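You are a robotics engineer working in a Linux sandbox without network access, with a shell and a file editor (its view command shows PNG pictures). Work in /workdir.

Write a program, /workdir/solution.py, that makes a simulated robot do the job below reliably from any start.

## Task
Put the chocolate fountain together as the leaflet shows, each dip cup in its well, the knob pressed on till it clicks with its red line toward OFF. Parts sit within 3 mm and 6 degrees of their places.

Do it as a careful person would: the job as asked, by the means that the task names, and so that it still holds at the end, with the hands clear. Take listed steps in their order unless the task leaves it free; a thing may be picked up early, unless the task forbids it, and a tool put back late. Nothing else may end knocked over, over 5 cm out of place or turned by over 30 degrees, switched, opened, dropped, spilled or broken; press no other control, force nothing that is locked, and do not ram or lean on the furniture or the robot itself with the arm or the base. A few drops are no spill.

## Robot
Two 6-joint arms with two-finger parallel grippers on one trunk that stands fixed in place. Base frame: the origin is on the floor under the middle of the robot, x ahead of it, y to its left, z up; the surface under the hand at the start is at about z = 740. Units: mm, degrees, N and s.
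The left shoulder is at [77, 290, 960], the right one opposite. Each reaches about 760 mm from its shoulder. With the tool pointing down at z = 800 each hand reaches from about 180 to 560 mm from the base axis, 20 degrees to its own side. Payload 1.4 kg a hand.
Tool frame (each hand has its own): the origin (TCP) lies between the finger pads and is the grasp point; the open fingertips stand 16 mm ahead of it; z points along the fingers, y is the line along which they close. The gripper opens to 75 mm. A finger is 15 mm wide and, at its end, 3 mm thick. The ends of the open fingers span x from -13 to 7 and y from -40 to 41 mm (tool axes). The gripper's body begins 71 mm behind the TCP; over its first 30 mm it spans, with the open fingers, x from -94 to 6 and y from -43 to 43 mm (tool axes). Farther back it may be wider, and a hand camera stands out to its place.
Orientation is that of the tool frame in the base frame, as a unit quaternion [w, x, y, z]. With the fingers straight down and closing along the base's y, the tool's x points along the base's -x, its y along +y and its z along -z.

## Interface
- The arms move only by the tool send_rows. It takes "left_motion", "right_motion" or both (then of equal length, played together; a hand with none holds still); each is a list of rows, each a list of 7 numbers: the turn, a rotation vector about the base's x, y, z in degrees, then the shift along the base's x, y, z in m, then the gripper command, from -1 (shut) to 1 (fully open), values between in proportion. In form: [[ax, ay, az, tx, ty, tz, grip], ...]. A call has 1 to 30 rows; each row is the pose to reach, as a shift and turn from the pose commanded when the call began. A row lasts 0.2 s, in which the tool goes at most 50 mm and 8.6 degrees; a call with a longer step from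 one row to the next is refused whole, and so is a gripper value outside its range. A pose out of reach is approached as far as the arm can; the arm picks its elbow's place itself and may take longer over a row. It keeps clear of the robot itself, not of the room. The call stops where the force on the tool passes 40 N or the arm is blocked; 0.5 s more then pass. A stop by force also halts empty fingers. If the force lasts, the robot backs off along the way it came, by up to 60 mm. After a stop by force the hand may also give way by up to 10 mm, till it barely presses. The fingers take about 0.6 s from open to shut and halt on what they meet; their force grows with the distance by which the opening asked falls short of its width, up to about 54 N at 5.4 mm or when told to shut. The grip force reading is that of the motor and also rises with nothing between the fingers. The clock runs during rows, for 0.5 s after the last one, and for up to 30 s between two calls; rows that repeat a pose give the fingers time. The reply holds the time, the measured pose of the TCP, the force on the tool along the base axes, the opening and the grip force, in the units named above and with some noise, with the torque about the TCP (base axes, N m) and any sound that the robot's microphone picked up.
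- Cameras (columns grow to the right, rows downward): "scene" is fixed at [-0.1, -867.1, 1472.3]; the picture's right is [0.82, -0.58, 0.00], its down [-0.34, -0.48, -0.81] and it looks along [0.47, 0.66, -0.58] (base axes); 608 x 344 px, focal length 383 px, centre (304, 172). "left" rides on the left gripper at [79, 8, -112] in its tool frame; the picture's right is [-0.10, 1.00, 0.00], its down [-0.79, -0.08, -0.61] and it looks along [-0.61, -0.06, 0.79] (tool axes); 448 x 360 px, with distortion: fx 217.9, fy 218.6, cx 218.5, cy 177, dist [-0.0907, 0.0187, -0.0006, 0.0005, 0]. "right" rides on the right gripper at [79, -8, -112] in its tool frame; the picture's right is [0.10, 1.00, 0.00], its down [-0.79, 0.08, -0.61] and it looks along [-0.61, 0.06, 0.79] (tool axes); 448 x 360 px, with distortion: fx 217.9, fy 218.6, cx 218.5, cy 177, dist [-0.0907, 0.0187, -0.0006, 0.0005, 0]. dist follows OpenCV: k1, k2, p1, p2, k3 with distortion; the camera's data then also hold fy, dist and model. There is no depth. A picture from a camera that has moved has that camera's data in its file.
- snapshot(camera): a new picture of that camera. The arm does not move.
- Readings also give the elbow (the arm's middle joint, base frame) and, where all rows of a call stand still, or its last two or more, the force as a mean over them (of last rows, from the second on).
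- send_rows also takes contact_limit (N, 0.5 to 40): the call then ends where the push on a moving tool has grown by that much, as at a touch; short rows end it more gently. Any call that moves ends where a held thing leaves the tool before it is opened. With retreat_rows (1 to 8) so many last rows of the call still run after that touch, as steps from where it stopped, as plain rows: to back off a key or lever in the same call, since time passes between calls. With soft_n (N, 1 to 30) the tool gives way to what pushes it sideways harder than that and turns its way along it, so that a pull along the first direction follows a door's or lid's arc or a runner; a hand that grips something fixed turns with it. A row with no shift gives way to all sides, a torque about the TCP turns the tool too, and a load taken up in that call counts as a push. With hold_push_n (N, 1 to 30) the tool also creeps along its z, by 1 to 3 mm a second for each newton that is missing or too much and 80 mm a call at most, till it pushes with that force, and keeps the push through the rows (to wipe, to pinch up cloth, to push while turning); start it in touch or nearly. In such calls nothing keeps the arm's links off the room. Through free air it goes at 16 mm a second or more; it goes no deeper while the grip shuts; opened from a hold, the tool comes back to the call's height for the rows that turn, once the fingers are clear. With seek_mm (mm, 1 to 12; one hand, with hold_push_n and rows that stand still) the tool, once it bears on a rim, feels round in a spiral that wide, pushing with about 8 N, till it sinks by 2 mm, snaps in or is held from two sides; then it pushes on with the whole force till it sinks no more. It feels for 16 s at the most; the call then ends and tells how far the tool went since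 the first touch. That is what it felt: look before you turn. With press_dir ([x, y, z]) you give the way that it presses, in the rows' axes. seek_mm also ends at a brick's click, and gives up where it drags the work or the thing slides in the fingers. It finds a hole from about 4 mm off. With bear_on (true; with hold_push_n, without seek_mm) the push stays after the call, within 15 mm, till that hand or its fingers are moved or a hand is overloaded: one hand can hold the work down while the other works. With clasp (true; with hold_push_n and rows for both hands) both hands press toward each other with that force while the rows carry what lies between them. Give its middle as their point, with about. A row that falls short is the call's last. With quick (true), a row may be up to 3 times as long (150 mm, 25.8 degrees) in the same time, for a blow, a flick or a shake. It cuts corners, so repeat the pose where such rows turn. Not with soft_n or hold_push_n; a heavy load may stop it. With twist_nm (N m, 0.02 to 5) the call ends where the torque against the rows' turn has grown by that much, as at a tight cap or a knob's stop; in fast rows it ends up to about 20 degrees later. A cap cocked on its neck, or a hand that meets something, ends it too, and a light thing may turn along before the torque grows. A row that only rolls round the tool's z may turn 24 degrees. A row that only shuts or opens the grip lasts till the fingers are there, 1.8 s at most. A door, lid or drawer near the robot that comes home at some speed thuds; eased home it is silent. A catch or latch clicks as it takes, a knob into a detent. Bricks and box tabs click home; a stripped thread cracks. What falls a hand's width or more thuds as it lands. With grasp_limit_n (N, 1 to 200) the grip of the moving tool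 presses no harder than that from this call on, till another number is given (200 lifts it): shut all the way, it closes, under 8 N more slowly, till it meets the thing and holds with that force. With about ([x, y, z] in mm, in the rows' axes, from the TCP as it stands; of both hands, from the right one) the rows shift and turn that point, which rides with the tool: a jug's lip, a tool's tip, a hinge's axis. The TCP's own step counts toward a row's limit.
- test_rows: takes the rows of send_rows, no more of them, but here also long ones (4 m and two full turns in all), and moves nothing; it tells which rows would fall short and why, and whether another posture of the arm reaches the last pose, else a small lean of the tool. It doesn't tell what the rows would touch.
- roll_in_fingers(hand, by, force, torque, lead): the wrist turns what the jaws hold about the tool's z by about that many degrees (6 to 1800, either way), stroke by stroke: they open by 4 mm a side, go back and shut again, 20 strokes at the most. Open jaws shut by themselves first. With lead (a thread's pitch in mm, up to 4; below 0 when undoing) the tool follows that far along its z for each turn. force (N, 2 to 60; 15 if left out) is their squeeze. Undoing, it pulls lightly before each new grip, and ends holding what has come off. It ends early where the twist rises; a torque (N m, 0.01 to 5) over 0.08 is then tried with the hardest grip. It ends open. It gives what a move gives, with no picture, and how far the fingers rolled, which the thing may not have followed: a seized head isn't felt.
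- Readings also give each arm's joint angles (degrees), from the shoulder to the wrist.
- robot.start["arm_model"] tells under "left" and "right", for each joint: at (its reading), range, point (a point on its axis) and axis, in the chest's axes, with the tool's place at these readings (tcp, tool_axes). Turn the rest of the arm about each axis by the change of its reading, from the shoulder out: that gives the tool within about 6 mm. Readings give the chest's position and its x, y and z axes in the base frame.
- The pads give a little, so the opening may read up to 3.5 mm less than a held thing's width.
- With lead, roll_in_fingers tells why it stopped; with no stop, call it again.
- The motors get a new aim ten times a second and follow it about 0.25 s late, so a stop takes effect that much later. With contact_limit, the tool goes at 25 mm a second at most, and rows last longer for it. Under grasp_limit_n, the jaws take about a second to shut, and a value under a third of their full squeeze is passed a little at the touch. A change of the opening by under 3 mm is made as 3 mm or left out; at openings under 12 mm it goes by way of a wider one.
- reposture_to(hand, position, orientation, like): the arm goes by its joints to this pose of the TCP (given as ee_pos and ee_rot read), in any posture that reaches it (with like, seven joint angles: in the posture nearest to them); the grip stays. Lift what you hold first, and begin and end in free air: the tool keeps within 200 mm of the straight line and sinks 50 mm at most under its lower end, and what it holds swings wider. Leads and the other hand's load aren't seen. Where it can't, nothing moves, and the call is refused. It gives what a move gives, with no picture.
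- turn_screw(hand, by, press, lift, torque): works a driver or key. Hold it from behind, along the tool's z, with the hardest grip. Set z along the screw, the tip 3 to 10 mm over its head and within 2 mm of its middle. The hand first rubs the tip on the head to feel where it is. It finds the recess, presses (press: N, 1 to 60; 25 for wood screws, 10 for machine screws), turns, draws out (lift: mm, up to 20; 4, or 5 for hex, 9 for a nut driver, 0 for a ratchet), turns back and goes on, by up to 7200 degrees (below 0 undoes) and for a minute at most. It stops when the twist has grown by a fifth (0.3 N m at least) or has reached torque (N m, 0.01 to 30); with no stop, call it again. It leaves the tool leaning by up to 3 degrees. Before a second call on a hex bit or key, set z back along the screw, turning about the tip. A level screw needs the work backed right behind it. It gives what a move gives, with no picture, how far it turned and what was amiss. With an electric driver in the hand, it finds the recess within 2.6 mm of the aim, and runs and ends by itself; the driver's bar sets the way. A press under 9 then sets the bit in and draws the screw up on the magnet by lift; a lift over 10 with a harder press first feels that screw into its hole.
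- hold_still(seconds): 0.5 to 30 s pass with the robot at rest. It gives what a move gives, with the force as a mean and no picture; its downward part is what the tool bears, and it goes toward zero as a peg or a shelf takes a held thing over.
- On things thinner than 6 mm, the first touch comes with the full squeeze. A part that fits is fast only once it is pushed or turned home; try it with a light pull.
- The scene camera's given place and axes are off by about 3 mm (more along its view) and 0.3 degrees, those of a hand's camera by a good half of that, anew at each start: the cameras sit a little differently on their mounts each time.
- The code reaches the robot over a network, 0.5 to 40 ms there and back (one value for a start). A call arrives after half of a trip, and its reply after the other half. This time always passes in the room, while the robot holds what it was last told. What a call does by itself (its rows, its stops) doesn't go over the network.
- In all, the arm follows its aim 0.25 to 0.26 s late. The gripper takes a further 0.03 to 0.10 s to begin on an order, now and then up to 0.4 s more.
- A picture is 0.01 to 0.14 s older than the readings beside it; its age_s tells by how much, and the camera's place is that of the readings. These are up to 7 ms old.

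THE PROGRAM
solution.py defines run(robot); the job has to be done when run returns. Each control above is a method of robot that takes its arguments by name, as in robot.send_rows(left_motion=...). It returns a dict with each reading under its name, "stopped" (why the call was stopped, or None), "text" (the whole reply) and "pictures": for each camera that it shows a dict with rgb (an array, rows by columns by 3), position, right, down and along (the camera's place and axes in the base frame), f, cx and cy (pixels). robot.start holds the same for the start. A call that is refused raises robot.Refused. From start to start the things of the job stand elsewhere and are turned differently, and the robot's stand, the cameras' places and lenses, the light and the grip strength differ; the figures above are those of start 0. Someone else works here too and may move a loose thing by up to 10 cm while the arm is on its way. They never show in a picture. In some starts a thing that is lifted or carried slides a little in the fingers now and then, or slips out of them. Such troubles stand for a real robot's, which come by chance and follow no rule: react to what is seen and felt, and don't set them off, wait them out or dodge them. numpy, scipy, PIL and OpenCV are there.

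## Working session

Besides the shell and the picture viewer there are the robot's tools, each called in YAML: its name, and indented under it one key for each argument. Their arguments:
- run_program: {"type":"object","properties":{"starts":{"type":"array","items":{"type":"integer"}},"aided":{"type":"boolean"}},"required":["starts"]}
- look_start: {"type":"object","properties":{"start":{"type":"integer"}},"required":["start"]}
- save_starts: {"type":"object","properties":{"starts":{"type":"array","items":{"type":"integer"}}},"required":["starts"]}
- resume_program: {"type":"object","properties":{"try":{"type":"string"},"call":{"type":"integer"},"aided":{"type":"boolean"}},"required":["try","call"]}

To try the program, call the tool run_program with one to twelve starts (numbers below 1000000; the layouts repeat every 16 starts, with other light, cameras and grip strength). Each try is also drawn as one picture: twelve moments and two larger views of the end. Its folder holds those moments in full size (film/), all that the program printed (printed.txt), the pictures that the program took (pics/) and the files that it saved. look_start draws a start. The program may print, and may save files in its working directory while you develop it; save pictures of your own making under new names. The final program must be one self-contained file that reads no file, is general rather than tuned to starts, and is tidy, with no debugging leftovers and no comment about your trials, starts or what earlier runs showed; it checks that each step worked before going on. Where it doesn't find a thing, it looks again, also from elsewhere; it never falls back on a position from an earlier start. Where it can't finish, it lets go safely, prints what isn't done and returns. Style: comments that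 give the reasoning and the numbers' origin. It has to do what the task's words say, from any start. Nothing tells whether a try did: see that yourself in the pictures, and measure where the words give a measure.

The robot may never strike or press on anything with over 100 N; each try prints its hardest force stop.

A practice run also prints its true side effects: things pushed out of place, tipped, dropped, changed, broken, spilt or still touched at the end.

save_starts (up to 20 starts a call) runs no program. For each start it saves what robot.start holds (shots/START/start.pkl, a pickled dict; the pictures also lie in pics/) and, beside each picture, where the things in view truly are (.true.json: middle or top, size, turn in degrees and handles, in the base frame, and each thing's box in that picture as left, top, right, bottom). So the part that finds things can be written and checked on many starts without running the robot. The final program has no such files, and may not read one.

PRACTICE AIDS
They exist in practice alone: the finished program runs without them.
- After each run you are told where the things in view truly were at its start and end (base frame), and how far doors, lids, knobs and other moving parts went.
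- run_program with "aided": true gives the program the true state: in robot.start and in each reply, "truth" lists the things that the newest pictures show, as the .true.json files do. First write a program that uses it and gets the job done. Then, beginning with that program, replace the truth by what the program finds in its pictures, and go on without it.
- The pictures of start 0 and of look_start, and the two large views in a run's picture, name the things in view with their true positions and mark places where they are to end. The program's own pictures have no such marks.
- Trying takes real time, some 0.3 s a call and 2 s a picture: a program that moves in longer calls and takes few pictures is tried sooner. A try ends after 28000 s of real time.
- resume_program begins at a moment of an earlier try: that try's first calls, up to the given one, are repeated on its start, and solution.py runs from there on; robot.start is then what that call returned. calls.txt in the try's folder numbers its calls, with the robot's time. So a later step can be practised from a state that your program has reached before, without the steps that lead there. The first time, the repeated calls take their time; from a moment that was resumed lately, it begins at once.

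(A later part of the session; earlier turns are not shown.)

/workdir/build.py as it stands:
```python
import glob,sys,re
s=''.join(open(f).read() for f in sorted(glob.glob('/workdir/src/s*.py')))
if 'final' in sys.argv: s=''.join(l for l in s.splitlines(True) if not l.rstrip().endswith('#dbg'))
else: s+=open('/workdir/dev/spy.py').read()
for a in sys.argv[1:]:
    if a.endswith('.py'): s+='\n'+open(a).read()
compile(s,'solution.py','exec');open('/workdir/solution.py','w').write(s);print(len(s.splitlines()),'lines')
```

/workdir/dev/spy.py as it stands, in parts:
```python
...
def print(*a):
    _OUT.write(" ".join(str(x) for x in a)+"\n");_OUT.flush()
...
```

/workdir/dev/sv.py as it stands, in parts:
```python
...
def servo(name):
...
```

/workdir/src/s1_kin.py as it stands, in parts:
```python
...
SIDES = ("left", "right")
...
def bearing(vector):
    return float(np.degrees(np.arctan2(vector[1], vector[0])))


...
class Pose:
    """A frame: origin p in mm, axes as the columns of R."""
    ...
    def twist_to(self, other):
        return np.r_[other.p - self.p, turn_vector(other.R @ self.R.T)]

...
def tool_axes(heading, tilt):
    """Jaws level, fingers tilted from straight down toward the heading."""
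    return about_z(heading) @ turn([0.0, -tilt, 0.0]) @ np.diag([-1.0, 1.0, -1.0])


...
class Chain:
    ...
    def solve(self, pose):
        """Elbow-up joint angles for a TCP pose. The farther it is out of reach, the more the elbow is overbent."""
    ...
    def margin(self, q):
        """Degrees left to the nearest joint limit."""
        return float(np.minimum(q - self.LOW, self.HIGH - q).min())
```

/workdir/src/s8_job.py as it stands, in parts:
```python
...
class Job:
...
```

```bash
cd /workdir; cat dev/spy.py dev/ed.py dev/rp.py dev/t6.py dev/t8.py dev/sv.py dev/e7.py dev/lib.py; cat mont.py
```

```text
# ---- dev only
import pickle,builtins,traceback,os
np.set_printoptions(precision=1,suppress=True,linewidth=220)
_OUT=open("out.txt","w");_LOG=[];_HOOK=[None]
def print(*a):
    _OUT.write(" ".join(str(x) for x in a)+"\n");_OUT.flush()
_TN={'fountain base':'base','fountain basin':'basin','long tower sleeve':'long sleeve','short tower sleeve':'short sleeve','large fountain tier':'large tier','medium fountain tier':'medium tier','small fountain tier':'small tier','fountain auger':'auger','fountain crown':'crown','control knob':'knob','fountain leaflet':'leaflet','auger holder':'holder',**{c+' dip cup':c+' cup' for c in('pink','teal','yellow','purple')}}
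_TRUTH={}
def extras(r): return {k:v for k,v in r.items() if not k.startswith(('left_','right_','left joints','right joints','chest','clock','pictures','text','truth','stopped','arm_model'))}
def _strip(r):
    r=dict(r)
    if r.get('pictures'): r['pictures']={k:{a:b for a,b in v.items() if a!='rgb'} for k,v in r['pictures'].items()}
    return r
class Spy:
    def __init__(s,robot): s._r=robot;s.start=robot.start;s.Refused=robot.Refused;_LOG.append(('start',{},_strip(robot.start)))
    def __getattr__(s,n):
        def f(**k):
            r=getattr(s._r,n)(**k);_LOG.append((n,k,_strip(r)))
            if n=='snapshot':
                _TRUTH['now']=r.get('truth') or []
                for t in _TRUTH['now']:
                    if t['name']=='fountain base':_TRUTH['base']=t
            e={a:b for a,b in extras(r).items() if 'mean' not in a}
            if e and n!='snapshot':print('  [%d]'%(len(_LOG)-1),e)
            return r
        return f
def debug(job,picture,shares,thing):
    w=job.world;s='  #%d %s'%(len(_LOG)-1,picture.side[0])
    s+=' n%d base %.2f rest %s'%(len(shares),shares.get(job.base,-1),w.state[w.rest[picture.side]][:3])
    low=[(t.name,round(float(v),2)) for t,v in shares.items() if v<.45 and t is not thing and t.name not in('leaflet','auger','holder')]
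    if thing is not None and thing.anchor is not None:
        B=w.pose(job.base);P=B.inverse()@w.pose(thing);c=P.to_world(UP*thing.kind.height/2)
        s+=' | %s %.2f nudge %s seat %s lean %.1f'%(thing.name,shares.get(thing,-1),w.state[thing.slot][:5],P.p-job.seat(thing),P.lean())
        tb=_TRUTH.get('base');T=[t for t in _TRUTH.get('now',[]) if _TN.get(t['name'])==thing.name]
        if tb and T:
            TB=Pose(tb['centre'][:2]+[740],about_z(tb['yaw']+90));t=min(T,key=lambda t:np.linalg.norm(TB.to_local(t['centre'])-c))
            s+=' | err %s tilt %s'%(c-TB.to_local(t['centre']),t['tilt'])
            if thing.name=='knob':s+=' yaw %.0f'%wrap(t['yaw']-tb['yaw'])
    print(s,low or '')
    if _HOOK[0]:_HOOK[0](job,picture,shares,thing,len(_LOG)-1)
_EV=[];_DEPTH=[0]
def _wrap(name):
    g=getattr(World,name)
    def enc(a):
        if isinstance(a,Thing):return ('T',int(a.slot[0]))
        if isinstance(a,Picture):return ('P',a.call,a.side,a.q,a.gap)
        if isinstance(a,Pose):return ('F',a.p.copy(),a.R.copy())
        if isinstance(a,list):return [enc(x) for x in a]
        return a
    def f(self,*a,**k):
        if not _DEPTH[0]:_EV.append((name,len(_LOG)-1,[enc(x) for x in a],{i:enc(x) for i,x in k.items()}))
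        _DEPTH[0]+=1
        try:return g(self,*a,**k)
        finally:_DEPTH[0]-=1
    setattr(World,name,f)
for _n in('put','loosen','moved','match'):_wrap(_n)
_pi=Picture.__init__
def _init(s,data,side,q,gap,mount):_pi(s,data,side,q,gap,mount);s.call=len(_LOG)-1;s.gap=gap
Picture.__init__=_init
_fa=find_all
def find_all(w,pics):
    _DEPTH[0]+=1;_fa(w,pics);_DEPTH[0]-=1
    for t in w.known():_EV.append(('put',len(_LOG)-1,[('T',int(t.slot[0])),('F',t.anchor.p,t.anchor.R),np.zeros(6)],{}))
    _EV.append(('state',len(_LOG)-1,[w.state.copy(),w.spread.copy(),dict(w.q)],{}))
_run=run
def run(robot):
    try:_run(Spy(robot))
    except Exception:
        print(traceback.format_exc());builtins.print(traceback.format_exc()[-400:])
    finally:
        if not _HOOK[0]:pickle.dump(_LOG,open('calls.pkl','wb'));pickle.dump(_EV,open('events.pkl','wb'))
def sub(f,a,b,n=1):
    f='/workdir/'+f;s=open(f).read();assert a in s,(f,a);open(f,'w').write(s.replace(a,b) if n==0 else s.replace(a,b,n))
def cut(f,a,b,new):
    f='/workdir/'+f;s=open(f).read();i=s.index(a);j=s.index(b,i) if b else len(s);open(f,'w').write(s[:i]+new+s[j:])
from lib import *
import io,contextlib
from PIL import Image
_TN=TN
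class Run:
    def __init__(s,name):
        s.dir=f'/workdir/runs/{name}';s.L=pickle.load(open(s.dir+'/calls.pkl','rb'))
        F=[f for f in sorted(glob.glob(s.dir+'/pics/*.png'),key=lambda f:int(f.split('/')[-1].split('_')[0])) if not f.split('/')[-1].startswith('000')]
        s.F=dict(zip([i for i,c in enumerate(s.L) if c[0]=='snapshot'],F));s.start=s.L[0][2];s.i=0
        s.mounts={sd:read_pose(s.start,sd).inverse()@camera_pose(s.start['pictures'][sd]) for sd in SIDES}
    def data(s,i):
        sd=s.L[i][1]['camera'];d=dict(s.L[i][2]['pictures'][sd]);d['rgb']=np.array(Image.open(s.F[i]).convert('RGB'));return sd,d
    def last(s,i):
        while s.L[i][0]=='snapshot':i-=1
        return s.L[i][2]
    def picture(s,i):
        sd,d=s.data(i);p=Picture(d,sd,CH[sd].solve(camera_pose(d)@s.mounts[sd].inverse()),s.last(i)[sd+'_finger_gap'],s.mounts[sd]);p.call=i;return p
    def truth(s,i): return s.L[i][2].get('truth') or []
    def survey(s): return [s.picture(i) for i in sorted(s.F)[:12]]
    def truths(s,upto=19): return truths([{'truth':c[2].get('truth')} for c in s.L[:upto]])
    def replay(s,cb=None,upto=1e9):
        w=World(CH,s.mounts,("base","holder","leaflet")+STEPS);by={int(t.slot[0]):t for t in w.things}
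        def dec(a):
            if isinstance(a,list):return [dec(x) for x in a]
            if isinstance(a,tuple) and a and isinstance(a[0],str):
                return by[a[1]] if a[0]=='T' else s.picture(a[1]) if a[0]=='P' else Pose(a[1],a[2])
            return a
        for n,i,a,k in pickle.load(open(s.dir+'/events.pkl','rb')):
            if i>upto:break
            if n=='state':w.state,w.spread,w.q=a[0].copy(),a[1].astype(float),dict(a[2]);continue
            a=dec(a);r=getattr(w,n)(*a,**{x:dec(y) for x,y in k.items()})
            if n=='match' and cb:cb(w,a[0],r)
        return w
def tiles(name,calls,out='../v/a.png',cols=3,sc=2,scale=.6,crop=None):
    R=Run(name);o=[]
    def cb(w,p,r):
        if p.call in calls:
            im=draw(w,p,sc);o.append(im if crop is None else im[crop[1]*sc:crop[3]*sc,crop[0]*sc:crop[2]*sc])
    R.replay(cb,max(calls));mont(o,out,cols,scale,sorted(calls))
if __name__=='__main__':
    tiles(sys.argv[1],[int(a) for a in sys.argv[2:]])
from lib import *
# planner check on true layouts
import types
def debug(*a):pass
class R:pass
def make(s):
    r=R();r.start=pickle.load(open(f'../shots/{s%16}/start.pkl','rb'));j=Job(r);w=j.world;used=set()
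    for n,P in truths(load(runname(s))):
        t=[t for t in w.things if t.name==n and t not in used][0];used.add(t);w.put(t,P,np.zeros(6))
    j.table=((AREA[...,0]>235)&(AREA[...,0]<800)&(np.abs(AREA[...,1]+60)<640)).astype(np.float32)
    w['knob'].mark=(0,1)
    return j
def job(s):
    import io,contextlib;f=io.StringIO();j=make(s);w=j.world;out=[];t0=time.time()
    for part in j.parts:
        for k in range(3):
            try:
                with contextlib.redirect_stdout(f):side,tilt,h0,h1,over=j.plan(part)
            except Unable: out.append(part.name+' FAIL');over=None
            else: out.append('%s %s%d %s%s'%(part.name[:4],side[0],tilt,f.getvalue().splitlines()[-1].split()[1],'' if over is None else '>'))
            if over is None:break
            w.put(part,Pose(over,about_z(h1-h0)@w.pose(part).R),np.zeros(6))
        w.put(part,Pose(j.seat(part)),np.zeros(6),j.base)
    return '%d %.0fs '%(s,time.time()-t0)+', '.join(out)
if __name__=='__main__':
    from multiprocessing import Pool
    for r in Pool(2).imap(job,[int(a) for a in sys.argv[1:]] or range(16,32)):print(r,flush=True)
import lib
from rp import *
import t5
from multiprocessing import Pool
def job(name):
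  f=io.StringIO();t0=time.time()
  with contextlib.redirect_stdout(f):
    if name.isdigit():
        L=load(runname(int(name)));w,pics=setup(L);pics=[p for p in pics if p.tag=='survey'];mounts=w.mounts
    else:
        R=Run(name);pics=R.survey();mounts=R.mounts;L=[{'truth':c[2].get('truth')} for c in R.L[:19]]
    w=World(CH,mounts,("base","holder","leaflet")+STEPS)
    for sd in SIDES:
        h=table_hue(w,[p for p in pics if p.side==sd])
        for p in pics:
            if p.side==sd:p.label(h)
    lib.HOOK=(lambda st:print('@'+(t5.report(w,L).replace('MISSING auger','') if st==2 or (st and V) else '')+'@'))
    find_all(w,pics)
  s=f.getvalue().replace('\n','; ').split('@')
  return f"{name} {time.time()-t0:.0f}s "+('\n  '.join(s) if V else s[0]+s[-3]+'\n   '+s[-2])
V='-v' in sys.argv
if __name__=='__main__':
    for r in Pool(2).imap(job,[a for a in sys.argv[1:] if a!='-v'] or [str(i) for i in range(16,32)]):print(r,flush=True)
from rp import *
def servo(name):
    L=pickle.load(open(f'/workdir/runs/{name}/calls.pkl','rb'));aim={s:read_pose(L[0][2],s) for s in SIDES};D=[];last={s:CH[s].solve(aim[s]) for s in SIDES}
    for i,(n,k,r) in enumerate(L):
        if n!='send_rows':continue
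        for s in SIDES:
            if s+'_motion' in k:
                rows=np.array(k[s+'_motion']);P=[aim[s].twisted(np.r_[x[3:6]*1000,x[:3]]) for x in rows];Q=np.array([CH[s].solve(p) for p in [aim[s]]+P]);aim[s]=P[-1]
                q=CH[s].solve(read_pose(r,s));D.append(dict(i=i,s=s,Q=Q,q0=last[s],q=q,r=r,k=k,aim=aim[s]));last[s]=q
                if r['stopped'] or 'hold_push_n' in k or any('reach' in x for x in r):aim[s]=read_pose(r,s)
    return D
if __name__=='__main__':
  D=servo(sys.argv[1]);W,H=330,330;im=np.full((H*2,W*6,3),255,np.uint8)
  for a,s in enumerate(SIDES):
    for j in range(6):
        cv2.line(im,(j*W,a*H+H//2),(j*W+W,a*H+H//2),(0,0,0));cv2.line(im,(j*W+W//2,a*H),(j*W+W//2,a*H+H),(0,0,0))
        for y in(-1,-.5,.5,1):cv2.line(im,(j*W,int(a*H+H/2-y*100)),(j*W+W,int(a*H+H/2-y*100)),(210,210,210))
        for n,d in enumerate([d for d in D if d['s']==s]):
            x=np.clip(d['Q'][-1,j]-d['q0'][j],-3,3);y=d['Q'][-1,j]-d['q'][j];c=int(255*d['i']/D[-1]['i'])
            cv2.circle(im,(int(j*W+W/2+x*50),int(a*H+H/2-y*100)),2,(255-c,0,c),-1)
  cv2.imwrite('../v/a.png',im)
def _run(robot):
    job=Job(robot);arms=job.arms;side='left'
    job.travel(side,job.polar_pose(side,520,-30,1000,35))
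    def go(dz,n,rep=0,**k):
        robot.send_rows(left_motion=[[0,0,0,0,0,dz/1000*min(1,(i+1)/n),1] for i in range(n+rep)],**k)
    for dz,n,rep,k in((10,1,0,{}),(10,5,0,{}),(10,5,6,{}),(10,20,0,{}),(40,4,0,{}),(10,2,0,{'contact_limit':40})):
        for _ in range(8): go(-dz,n,rep,**k);go(dz,n,rep,**k)
    for i in range(30):go(-1,1)
    for i in range(10):go(0,1)
    for i in range(20):go(-.01,1)
    for i in range(5):robot.hold_still(seconds=2)
import sys,pickle,glob,json,time
sys.path.insert(0,'/workdir')
from mont import mont
for _f in sorted(glob.glob('/workdir/src/s*.py')): exec(compile(open(_f).read(),_f,'exec'))
np.set_printoptions(precision=2,suppress=True,linewidth=200)
def load(run): return pickle.load(open(f'/workdir/runs/{run}/log.pkl','rb'))
def runname(s): return ('008' if s<28 else '009')+f'_start{s}'
def quat(q): return Rotation.from_quat([q[1],q[2],q[3],q[0]]).as_matrix()
def campose(pic):
    u,_,v=np.linalg.svd(np.array([pic['right'],pic['down'],pic['along']],float).T);return Pose(pic['position'],u@v)
def reading(r,side): return Pose(r[side+'_ee_pos'],quat(r[side+'_ee_rot']))
TN={'fountain base':'base','fountain basin':'basin','long tower sleeve':'long sleeve','short tower sleeve':'short sleeve','large fountain tier':'large tier','medium fountain tier':'medium tier','small fountain tier':'small tier','fountain auger':'auger','fountain crown':'crown','control knob':'knob','fountain leaflet':'leaflet','auger holder':'holder',**{c+' dip cup':c+' cup' for c in('pink','teal','yellow','purple')}}
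NAMES=list(KINDS)+['short sleeve']
CH={'left':Chain([60,300,960]),'right':Chain([60,-300,960])}
def setup(L):
    mounts={}
    for e in L:
        if e['cam']!='scene' and e['cam'] not in mounts: mounts[e['cam']]=reading(e['read'],e['cam']).inverse()@campose(e['pic'])
    w=World(CH,mounts,NAMES);pics=[]
    for e in L:
        if e['cam']=='scene':continue
        s=e['cam'];q=CH[s].solve(campose(e['pic'])@mounts[s].inverse());p=Picture(e['pic'],s,q,e['read'][s+'_finger_gap'],mounts[s]);p.tag=e['tag'];pics.append(p)
    return w,pics
def truths(L):
    T=[]
    for e in L:
        for t in e['truth'] or []:
            n=TN.get(t['name'])
            if n is None: continue
            if not any(a==n and np.hypot(*(np.array(t['centre'])-b['centre'])[:2])<30 for a,b in T): T.append((n,t))
    out=[]
    for n,t in T:
        R=about_z(t['yaw']+90);p=np.array(t['centre'][:2]+[t['foot_top_z'][0]],float)
        if n=='leaflet':p=p-96*R[:,0]
        out.append((n,Pose(p,R)))
    return out
def draw(w,p,sc=2,things=None,gamma=.8):
    im=cv2.resize((255*(p.rgb[...,::-1]/255.)**gamma).astype(np.uint8),None,fx=sc,fy=sc,interpolation=cv2.INTER_CUBIC)
    w.moved(p.side,p.q);cam=w.camera(p)
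    for t,(P,S) in w.visible_edges(p,things or w.known()).items():
        for u in (p.project(cam,w.pose(t).to_world(P))+.5)*sc-.5: cv2.circle(im,tuple(np.round(u*16).astype(int)),10,(0,0,255),-1,cv2.LINE_AA,4)
    cs,_=cv2.findContours(cv2.resize(p.free,None,fx=sc,fy=sc,interpolation=0),cv2.RETR_LIST,cv2.CHAIN_APPROX_NONE);cv2.drawContours(im,cs,-1,(255,200,0),1)
    return im[::-1,::-1].copy()
import sys,cv2,numpy as np
def mont(files,out,cols,scale=1.0,labels=None):
    ims=[cv2.imread(f) if isinstance(f,str) else f for f in files]
    ims=[cv2.resize(i,None,fx=scale,fy=scale,interpolation=cv2.INTER_CUBIC if scale>1 else cv2.INTER_AREA) for i in ims]
    h=max(i.shape[0] for i in ims);w=max(i.shape[1] for i in ims)
    rows=(len(ims)+cols-1)//cols
    M=np.zeros((rows*h,cols*w,3),np.uint8)
    for k,i in enumerate(ims):
        i=i.copy()
        if labels: cv2.putText(i,str(labels[k]),(3,14),0,0.45,(0,255,255),1)
        M[k//cols*h:k//cols*h+i.shape[0],k%cols*w:k%cols*w+i.shape[1]]=i
    cv2.imwrite(out,M)
if __name__=='__main__':
    mont(sys.argv[4:],sys.argv[1],int(sys.argv[2]),float(sys.argv[3]),[f.split('/')[-1] for f in sys.argv[4:]])
```

View /workdir/start0/pics/000_scene.png

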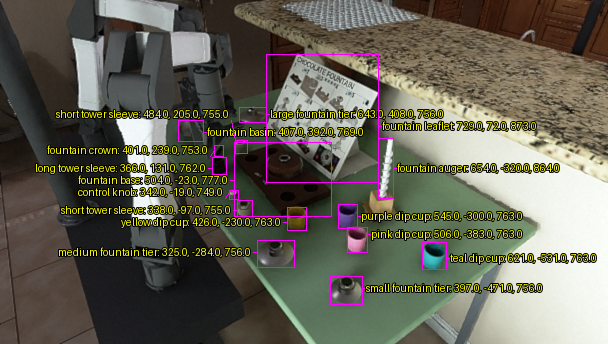

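```bash
cd /workdir/dev; export OMP_NUM_THREADS=1 OPENBLAS_NUM_THREADS=1; cat > t9.py <<'E'
from sv import *
# joint lag against the joint's last movement, over all logged runs
rows=[]
for name in ('011_start0','014_start0','014_start1','015_start0','015_start1','016_start0'):
    try:D=servo(name)
    except Exception as e: print(name,e);continue
    for d in D:
        f=np.array(d['r'][d['s']+'_force'])
        if d['r']['stopped'] or 'hold_push_n' in d['k']:continue
        rows.append((name[:3],d['Q'][-1]-d['q0'],d['Q'][-1]-d['q'],d['Q'][-1]-d['Q'][0],d['q']-d['q0']))
X=np.array([r[1] for r in rows]);Y=np.array([r[2] for r in rows]);M=np.array([r[4] for r in rows])
for j in range(6):
    s=''
    for lo,hi in ((-999,-10),(-10,-3),(-3,-1),(-1,-.5),(-.5,-.2),(-.2,.2),(.2,.5),(.5,1),(1,3),(3,10),(10,999)):
        k=(X[:,j]>lo)&(X[:,j]<=hi)
        s+=' %5.2f/%.2f(%3d)'%(np.median(Y[k,j]),1.48*np.median(np.abs(Y[k,j]-np.median(Y[k,j]))),k.sum()) if k.any() else ' '*16
    print(j,s)
E
python3 t9.py
```

```text
0  -0.15/0.14( 60) -0.19/0.12( 14) -0.10/0.09(  3) -0.16/0.05(  9) -0.11/0.08( 84) -0.00/0.08(325)  0.10/0.08( 72)  0.19/0.10( 15)  0.19/0.03(  3)  0.25/0.31(  4)  0.13/0.15( 49)
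1  -0.41/0.30( 48) -0.47/0.23( 32) -0.76/0.35( 67) -0.46/0.25( 76) -0.22/0.11( 59) -0.14/0.09( 88)  0.24/0.17( 94)  0.33/0.14( 66)  0.45/0.39( 40)  0.58/1.29(  7)  0.27/0.18( 61)
2  -0.09/0.67( 57) -0.49/0.37( 44) -0.43/0.39( 72) -0.17/0.30( 53) -0.16/0.23( 35) -0.04/0.13( 89) -0.03/0.34( 50)  0.10/0.32( 58)  0.18/0.50( 96)  0.10/0.41( 36)  0.08/0.29( 48)
3  -0.23/0.29( 44) -0.65/0.63( 63) -0.34/0.38(104) -0.34/0.35( 64) -0.18/0.26( 52) -0.15/0.06( 75)  0.03/0.21( 35)  0.12/0.33( 39)  0.50/0.27( 61)  0.23/0.36( 58) -0.05/0.39( 43)
4  -0.05/0.03(  4)  0.06/0.27(  9) -0.11/0.24( 18) -0.20/0.20( 54) -0.14/0.14( 85) -0.02/0.13(286)  0.20/0.10( 82)  0.27/0.20( 74)  0.18/0.30( 15)  0.27/0.28(  7)  0.21/0.17(  4)
5  -0.10/0.12(  9) -0.26/0.24( 17) -0.13/0.20( 10) -0.22/0.14( 39) -0.14/0.12(101) -0.07/0.08(273)  0.16/0.16(121)  0.16/0.08( 24)  0.01/0.20( 14) -0.05/0.12( 20)  0.06/0.22( 10)
```

```bash
cd /workdir/dev; export OMP_NUM_THREADS=1 OPENBLAS_NUM_THREADS=1; ls ../runs/012_start0 ../runs/013_start0 ../runs/010_start16; cat > t9.py <<'E'
from sv import *
from scipy.optimize import least_squares
names=('011_start0','012_start0','013_start0','014_start0','014_start1','015_start0','015_start1','016_start0')
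DD={}
for n in names:
    try:DD[n]=servo(n)
    except Exception as e:print(n,e)
def sim(D,j,L,d):
    z={s:0. for s in SIDES};out=[]
    for c in D:
        s=c['s'];Q=c['Q'][:,j]
        for dq in np.diff(Q):
            if d>0:z[s]=np.sign(dq)*L+(z[s]-np.sign(dq)*L)*np.exp(-abs(dq)/d)
            else:z[s]=np.clip(z[s]+dq*(-d),-L,L)
        out.append(z[s])
    return np.array(out)
for n,D in DD.items():
    print(n,len(D))
    for j in range(6):
        y=np.array([c['Q'][-1,j]-c['q'][j] for c in D]);best=[]
        for mode in(1,-1):
          b=[]
          for L in np.arange(.04,.7,.04):
            for d in (.03,.06,.1,.2,.3,.5,.8,1.2) if mode>0 else (-.3,-.5,-.7,-1):
                r=y-sim(D,j,L,d);m=np.median(r);b.append((np.mean(np.minimum(np.abs(r-m),.4)),L,d,m))
          best.append(min(b))
        print('  ',j,'none %.3f'%np.mean(np.minimum(np.abs(y-np.median(y)),.4)),' | '.join('%.3f L%.2f d%.2f m%.2f'%b for b in best))
E
python3 t9.py
```

```text
../runs/010_start16:
calls.txt
film
film.png
out.txt
pics
printed.txt
rec.pkl
solution.py

../runs/012_start0:
calls.txt
film
film.png
pics
printed.txt
solution.py

../runs/013_start0:
calls.txt
film
film.png
printed.txt
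solution.py
st.pkl
012_start0 [Errno 2] No such file or directory: '/workdir/runs/012_start0/calls.pkl'
013_start0 [Errno 2] No such file or directory: '/workdir/runs/013_start0/calls.pkl'
011_start0 254
   0 none 0.119 0.073 L0.16 d0.30 m-0.01 | 0.075 L0.12 d-0.50 m-0.01
   1 none 0.309 0.192 L0.40 d0.03 m-0.14 | 0.192 L0.40 d-1.00 m-0.14
   2 none 0.250 0.248 L0.08 d0.03 m-0.05 | 0.248 L0.04 d-1.00 m-0.05
   3 none 0.276 0.255 L0.28 d0.50 m-0.18 | 0.255 L0.20 d-0.70 m-0.16
   4 none 0.177 0.121 L0.32 d0.50 m0.08 | 0.123 L0.24 d-0.70 m0.06
   5 none 0.141 0.105 L0.16 d0.30 m-0.05 | 0.105 L0.12 d-0.50 m-0.04
014_start0 29
   0 none 0.136 0.078 L0.16 d0.30 m0.08 | 0.074 L0.16 d-0.70 m0.08
   1 none 0.219 0.162 L0.20 d0.20 m0.04 | 0.162 L0.24 d-0.50 m-0.00
   2 none 0.242 0.230 L0.24 d1.20 m0.03 | 0.217 L0.36 d-0.30 m-0.02
   3 none 0.242 0.213 L0.40 d0.80 m-0.01 | 0.215 L0.40 d-1.00 m-0.02
   4 none 0.179 0.117 L0.24 d0.30 m-0.03 | 0.110 L0.20 d-1.00 m-0.02
   5 none 0.139 0.136 L0.04 d1.20 m-0.05 | 0.136 L0.04 d-0.30 m-0.02
014_start1 14
   0 none 0.210 0.129 L0.16 d0.03 m-0.05 | 0.129 L0.16 d-1.00 m-0.05
   1 none 0.177 0.183 L0.04 d1.20 m0.10 | 0.188 L0.04 d-0.30 m0.11
   2 none 0.274 0.233 L0.60 d0.06 m0.27 | 0.252 L0.60 d-0.30 m0.29
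   3 none 0.281 0.168 L0.36 d0.06 m0.03 | 0.210 L0.24 d-0.30 m0.15
   4 none 0.162 0.117 L0.44 d0.30 m0.01 | 0.126 L0.20 d-1.00 m-0.03
   5 none 0.194 0.118 L0.28 d1.20 m0.02 | 0.149 L0.24 d-0.50 m0.07
015_start0 168
   0 none 0.117 0.079 L0.16 d0.30 m0.00 | 0.079 L0.12 d-0.50 m-0.00
   1 none 0.318 0.198 L0.36 d0.10 m-0.08 | 0.198 L0.36 d-0.70 m-0.10
   2 none 0.249 0.224 L0.20 d0.30 m-0.03 | 0.227 L0.20 d-1.00 m-0.02
   3 none 0.277 0.237 L0.24 d0.50 m-0.15 | 0.238 L0.28 d-0.50 m-0.11
   4 none 0.184 0.141 L0.28 d0.50 m0.04 | 0.134 L0.20 d-1.00 m0.04
   5 none 0.139 0.111 L0.16 d0.20 m-0.04 | 0.111 L0.12 d-0.70 m-0.03
015_start1 17
   0 none 0.211 0.158 L0.16 d1.20 m-0.03 | 0.158 L0.16 d-1.00 m-0.03
   1 none 0.238 0.214 L0.20 d0.06 m-0.15 | 0.210 L0.44 d-0.30 m-0.20
   2 none 0.251 0.251 L0.04 d0.03 m0.08 | 0.251 L0.04 d-1.00 m0.08
   3 none 0.257 0.176 L0.36 d0.06 m0.02 | 0.209 L0.36 d-0.30 m0.04
   4 none 0.177 0.106 L0.32 d0.20 m-0.02 | 0.132 L0.24 d-1.00 m-0.04
   5 none 0.217 0.177 L0.32 d0.80 m-0.01 | 0.194 L0.16 d-0.50 m-0.02
016_start0 157
   0 none 0.055 0.055 L0.48 d0.06 m-0.48 | 0.055 L0.24 d-1.00 m-0.24
   1 none 0.171 0.090 L0.28 d0.20 m0.08 | 0.093 L0.24 d-1.00 m0.04
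   2 none 0.212 0.153 L0.32 d0.10 m-0.35 | 0.154 L0.32 d-1.00 m-0.34
   3 none 0.200 0.115 L0.40 d0.30 m0.24 | 0.118 L0.40 d-1.00 m0.24
   4 none 0.070 0.070 L0.12 d0.20 m0.07 | 0.070 L0.40 d-1.00 m0.35
   5 none 0.096 0.096 L0.04 d0.03 m-0.11 | 0.096 L0.04 d-1.00 m-0.11
```

```bash
cd /workdir; grep -l test_rows dev/*.py runs/*/solution.py; grep -h "test_rows" -A3 dev/e*.py | head -30; grep -n "reach" runs/015_start1/out.txt | head; grep -n -i "left the tool" -B25 -A6 runs/015_start0/out.txt | cut -c1-220; ls runs/015_start0/film
```

```text
51:  [24] {'left hand out of reach, approached as far as the arm can': "row 7 (row 7: the arm would meet the robot's body; short by 9.0 mm and 0.0 degrees)"}
52:STOP None ['left hand out of reach, approached as far as the arm can']
216-  plan 14.7 ('left', np.int64(40), np.int64(290), np.int64(320), None)
217-  sightings [(array([-3.2, -2.4,  0. ]), np.float64(0.85))]
218-  #219 l n4 base -1.00 rest [-0.5  0.1 -0.6] | medium tier 0.90 nudge [-2.4  1.4  0.   0.   0. ] seat [-183.1 -270.2 -198. ] lean 0.0 | err [-0.5  0.8 -0. ] tilt 0 
219-  settle 2 [1.  0.4 0.7] [ 0.2  0.  -0. ]
220-  #222 l n3 base -1.00 rest [-0.3 -1.2 -0.2] | medium tier 0.79 nudge [-2.1  1.7  0.   0.   0. ] seat [-182.9 -269.9 -198. ] lean 0.0 | err [-0.2  1.1 -0. ] tilt 0 
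221-  gap 40.9 54.6
222-  local [ 0.6  1.1 -0.8] [-0.6 -0.  -0.8]
223-  #225 l n3 base -1.00 rest [ 0.2 -1.1  0.1] | medium tier 0.74 nudge [ 0.4 -1.1 -0.3 -0.6 -0.3] seat [-184.5 -265.3 -184.7] lean 0.9 | err [ 0.6  0.6 -0.7] tilt 1 
224-  #227 l n10 base -1.00 rest [-0.2 -0.   0.5] | medium tier 0.74 nudge [ 0.3 -1.3 -0.3 -0.8 -0.2] seat [ 1.1 -1.4 19.2] lean 0.5 | err [ 0.7 -0.4 -1.8] tilt 1 
225-  settle 4 [-1.3 -1.2  0.5] [ 0.2 -0.   0.2]
226-  #232 l n10 base -1.00 rest [-0.4  0.6  0.3] | medium tier 0.73 nudge [ 0.3 -1.4 -0.3 -0.9 -0.2] seat [ 0.3 -0.8 13.6] lean 0.2 | err [ 0.9 -0.6 -1.4] tilt 1 
227-  down [-0.3  0.9 -1. ] [9.5, -6.1, 3.3]
228-  #234 l n9 base 0.92 rest [-0.1  0.   0.4] | medium tier 0.69 nudge [ 0.3 -1.4 -0.3 -0.9 -0.1] seat [-0.1  0.6 -1.7] lean 0.2 | err [ 0.5 -0.3 -0.7] tilt 1 [('large tier', 0.34)]
229-  #237 l n9 base 1.00 rest [0.4 0.1 0.9] | medium tier 0.28 nudge [ 0.  -0.3  0.1  0.1 -0.1] seat [ 0.2 -0.2  0.1] lean 0.1 | err [ 28.2 -46.8 108.1] tilt 119 [('large tier', 0.21)]
230-short sleeve 334.8
231-  direct 21.0 take [10.  11.7] leave [ 9.8 10.4]
232-  plan 21.0 ('left', np.int64(40), np.int64(300), np.int64(320), None)
233-  sightings [(array([-0.4, -0.4,  0. ]), np.float64(1.0))]
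234-  #239 l n13 base 0.78 rest [-0.1  0.2 -1. ] | short sleeve 0.95 nudge [-2.7  2.2  0.   0.   0. ] seat [-179.7  -82.4 -222. ] lean 0.0 | err [-0.2  1.2 -0. ] tilt 0 [('large tier', 0.16), ('short sleeve', 0.13), ('me
235-  settle 3 [-0.4  0.5 -0.4] [-0.1 -0.2 -0.1]
236-  #243 l n7 base 0.75 rest [ 0.3  0.2 -0.6] | short sleeve 0.86 nudge [-2.6  2.1  0.   0.   0. ] seat [-179.6  -82.4 -222. ] lean 0.0 | err [-0.1  1.1 -0. ] tilt 0 [('basin', 0.19), ('large tier', 0.41)]
237-  gap 38.9 52.5
238-  local [-1.   0.6  0.7] [-0.6  0.  -0.8]
239-  #246 l n8 base 0.84 rest [ 0.4 -0.2 -0.5] | short sleeve 0.97 nudge [-0.2  0.1  0.3  0.2 -0.1] seat [-180.2  -82.5 -197.3] lean 0.4 | err [-0.7  0.9 -0.3] tilt 1 [('basin', 0.33), ('large tier', 0.14)]
240-  [247] {'heard': 'thud'}
241:STOP stopped in row 9 (left hand): the held thing left the tool; the commanded pose is now the measured one []
242-Traceback (most recent call last):
243-  File "solution.py", line 1501, in run
244-    try:_run(Spy(robot))
245-        ~~~~^^^^^^^^^^^^
246-  File "solution.py", line 1430, in run
247-    job.fit(part)
00_0s.png
01_30s.png
02_49s.png
03_77s.png
04_100s.png
05_120s.png
06_145s.png
07_171s.png
08_204s.png
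09_255s.png
10_304s.png
11_351s.png
```

View /workdir/runs/015_start0/film.png

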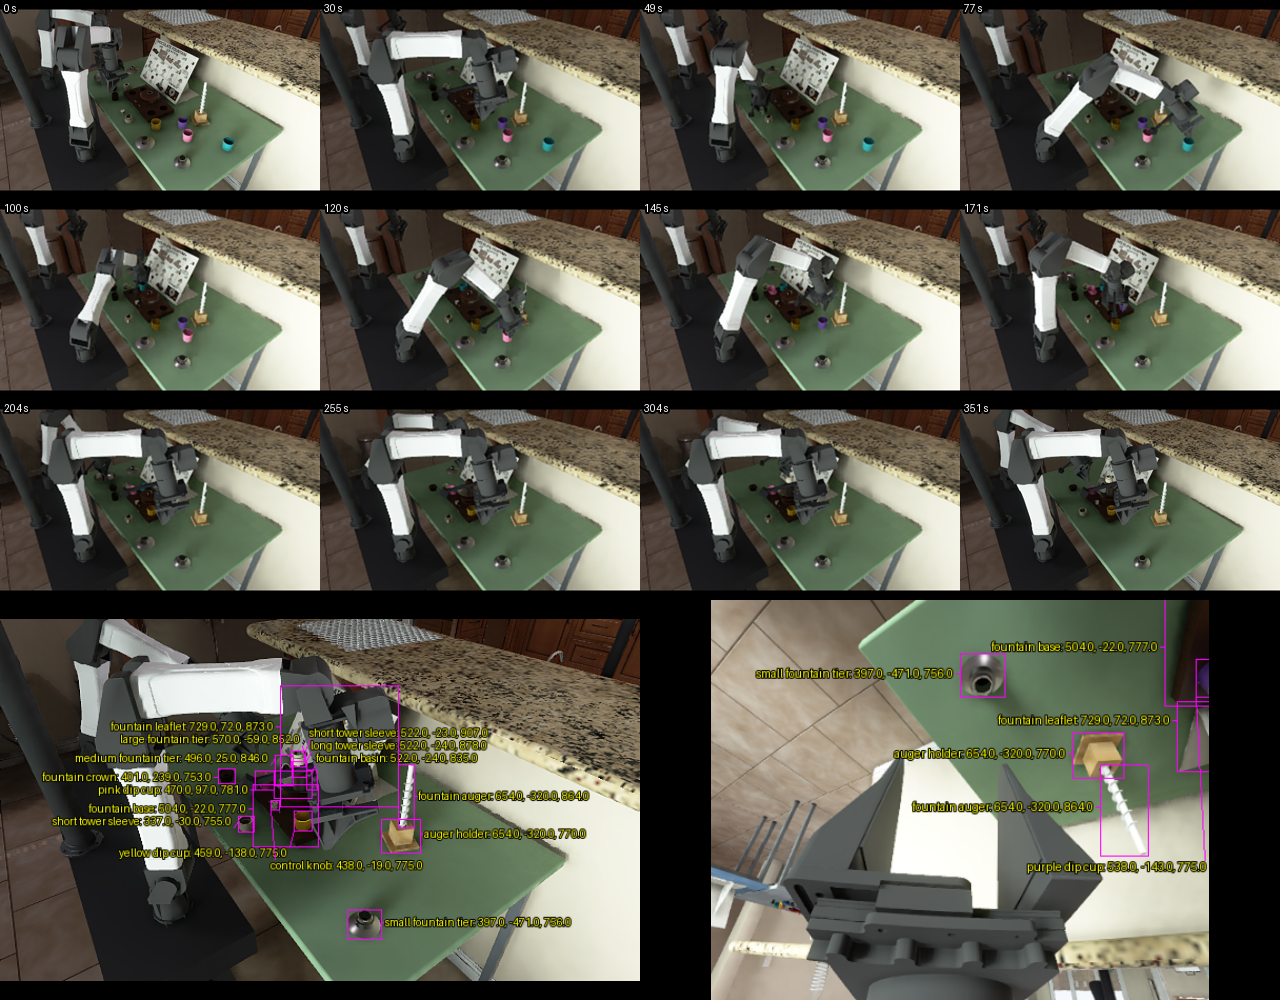

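```bash
cd /workdir; cat > dev/e8.py <<'E'
def _run(robot):
    job=Job(robot);arms=job.arms;rng=np.random.default_rng(0);out=[]
    for side in SIDES:
      ch=arms.chains[side];n=0
      while n<260:
        sg=1 if side=='left' else -1
        p=np.array([rng.uniform(200,400),sg*rng.uniform(-100,560),rng.uniform(745,900)])
        h=bearing(p-ch.foot)+rng.uniform(-80,80);t=rng.uniform(0,65)
        P=Pose(p,tool_axes(h,t));q=ch.solve(P)
        if ch.margin(q)<2:continue
        n+=1;tw=arms.aim[side].twist_to(P)
        try:r=robot.test_rows(**{side+'_motion':[[*tw[3:].tolist(),*(tw[:3]/1000).tolist(),1]]})
        except robot.Refused as e:r={'text':str(e)}
        out.append((side,P.p,P.R,q,r['text']))
        if n<6:print(r)
    pickle.dump(out,open('body.pkl','wb'))
E
python3 build.py dev/e8.py
```

```text
1522 lines
```

run_program:
  starts: [0]
  aided: true

```text
start 0: the program ran to its end; ended at 14 s after 520 calls; force stops 0; side effects: none; picture: runs/017_start0/film.png
truly, at the start (base frame, mm): fountain base middle [504.0, -23.0, 777.0], turned -93.0 degrees; fountain basin middle [407.0, 392.0, 769.0], turned -115.0 degrees; long tower sleeve middle [366.0, 131.0, 762.0], turned 65.0 degrees; large fountain tier middle [643.0, 408.0, 756.0], turned -152.0 degrees; short tower sleeve middle [484.0, 205.0, 755.0], turned 178.0 degrees; medium fountain tier middle [325.0, -284.0, 756.0], turned 108.0 degrees; short tower sleeve middle [338.0, -97.0, 755.0], turned 59.0 degrees; small fountain tier middle [397.0, -471.0, 756.0], turned -35.0 degrees; fountain auger middle [654.0, -320.0, 864.0], turned -113.0 degrees; fountain crown middle [401.0, 239.0, 753.0], turned 143.0 degrees; pink dip cup middle [506.0, -383.0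, 763.0], turned -25.0 degrees; teal dip cup middle [621.0, -531.0, 763.0], turned -4.0 degrees; yellow dip cup middle [426.0, -230.0, 763.0], turned 7.0 degrees; purple dip cup middle [545.0, -300.0, 763.0], turned -55.0 degrees; control knob middle [342.0, -19.0, 749.0], turned -53.0 degrees; fountain leaflet middle [729.0, 72.0, 873.0], turned -90.0 degrees
truly, at the end (base frame, mm): fountain base middle [504.0, -23.0, 777.0], turned -93.0 degrees; fountain basin middle [407.0, 392.0, 769.0], turned -115.0 degrees; long tower sleeve middle [366.0, 131.0, 762.0], turned 65.0 degrees; large fountain tier middle [643.0, 408.0, 756.0], turned -152.0 degrees; short tower sleeve middle [484.0, 205.0, 755.0], turned 178.0 degrees; medium fountain tier middle [325.0, -284.0, 756.0], turned 108.0 degrees; short tower sleeve middle [338.0, -97.0, 755.0], turned 59.0 degrees; small fountain tier middle [397.0, -471.0, 756.0], turned -35.0 degrees; fountain auger middle [654.0, -320.0, 864.0], turned -113.0 degrees; fountain crown middle [401.0, 239.0, 753.0], turned 143.0 degrees; pink dip cup middle [506.0, -383.0, 763.0], turned -25.0 degrees; teal dip cup middle [621.0, -531.0, 763.0], turned -4.0 degrees; yellow dip cup middle [426.0, -230.0, 763.0], turned 7.0 degrees; purple dip cup middle [545.0, -300.0, 763.0], turned -55.0 degrees; control knob middle [342.0, -19.0, 749.0], turned -53.0 degrees; fountain leaflet middle [729.0, 72.0, 873.0], turned -90.0 degrees
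```

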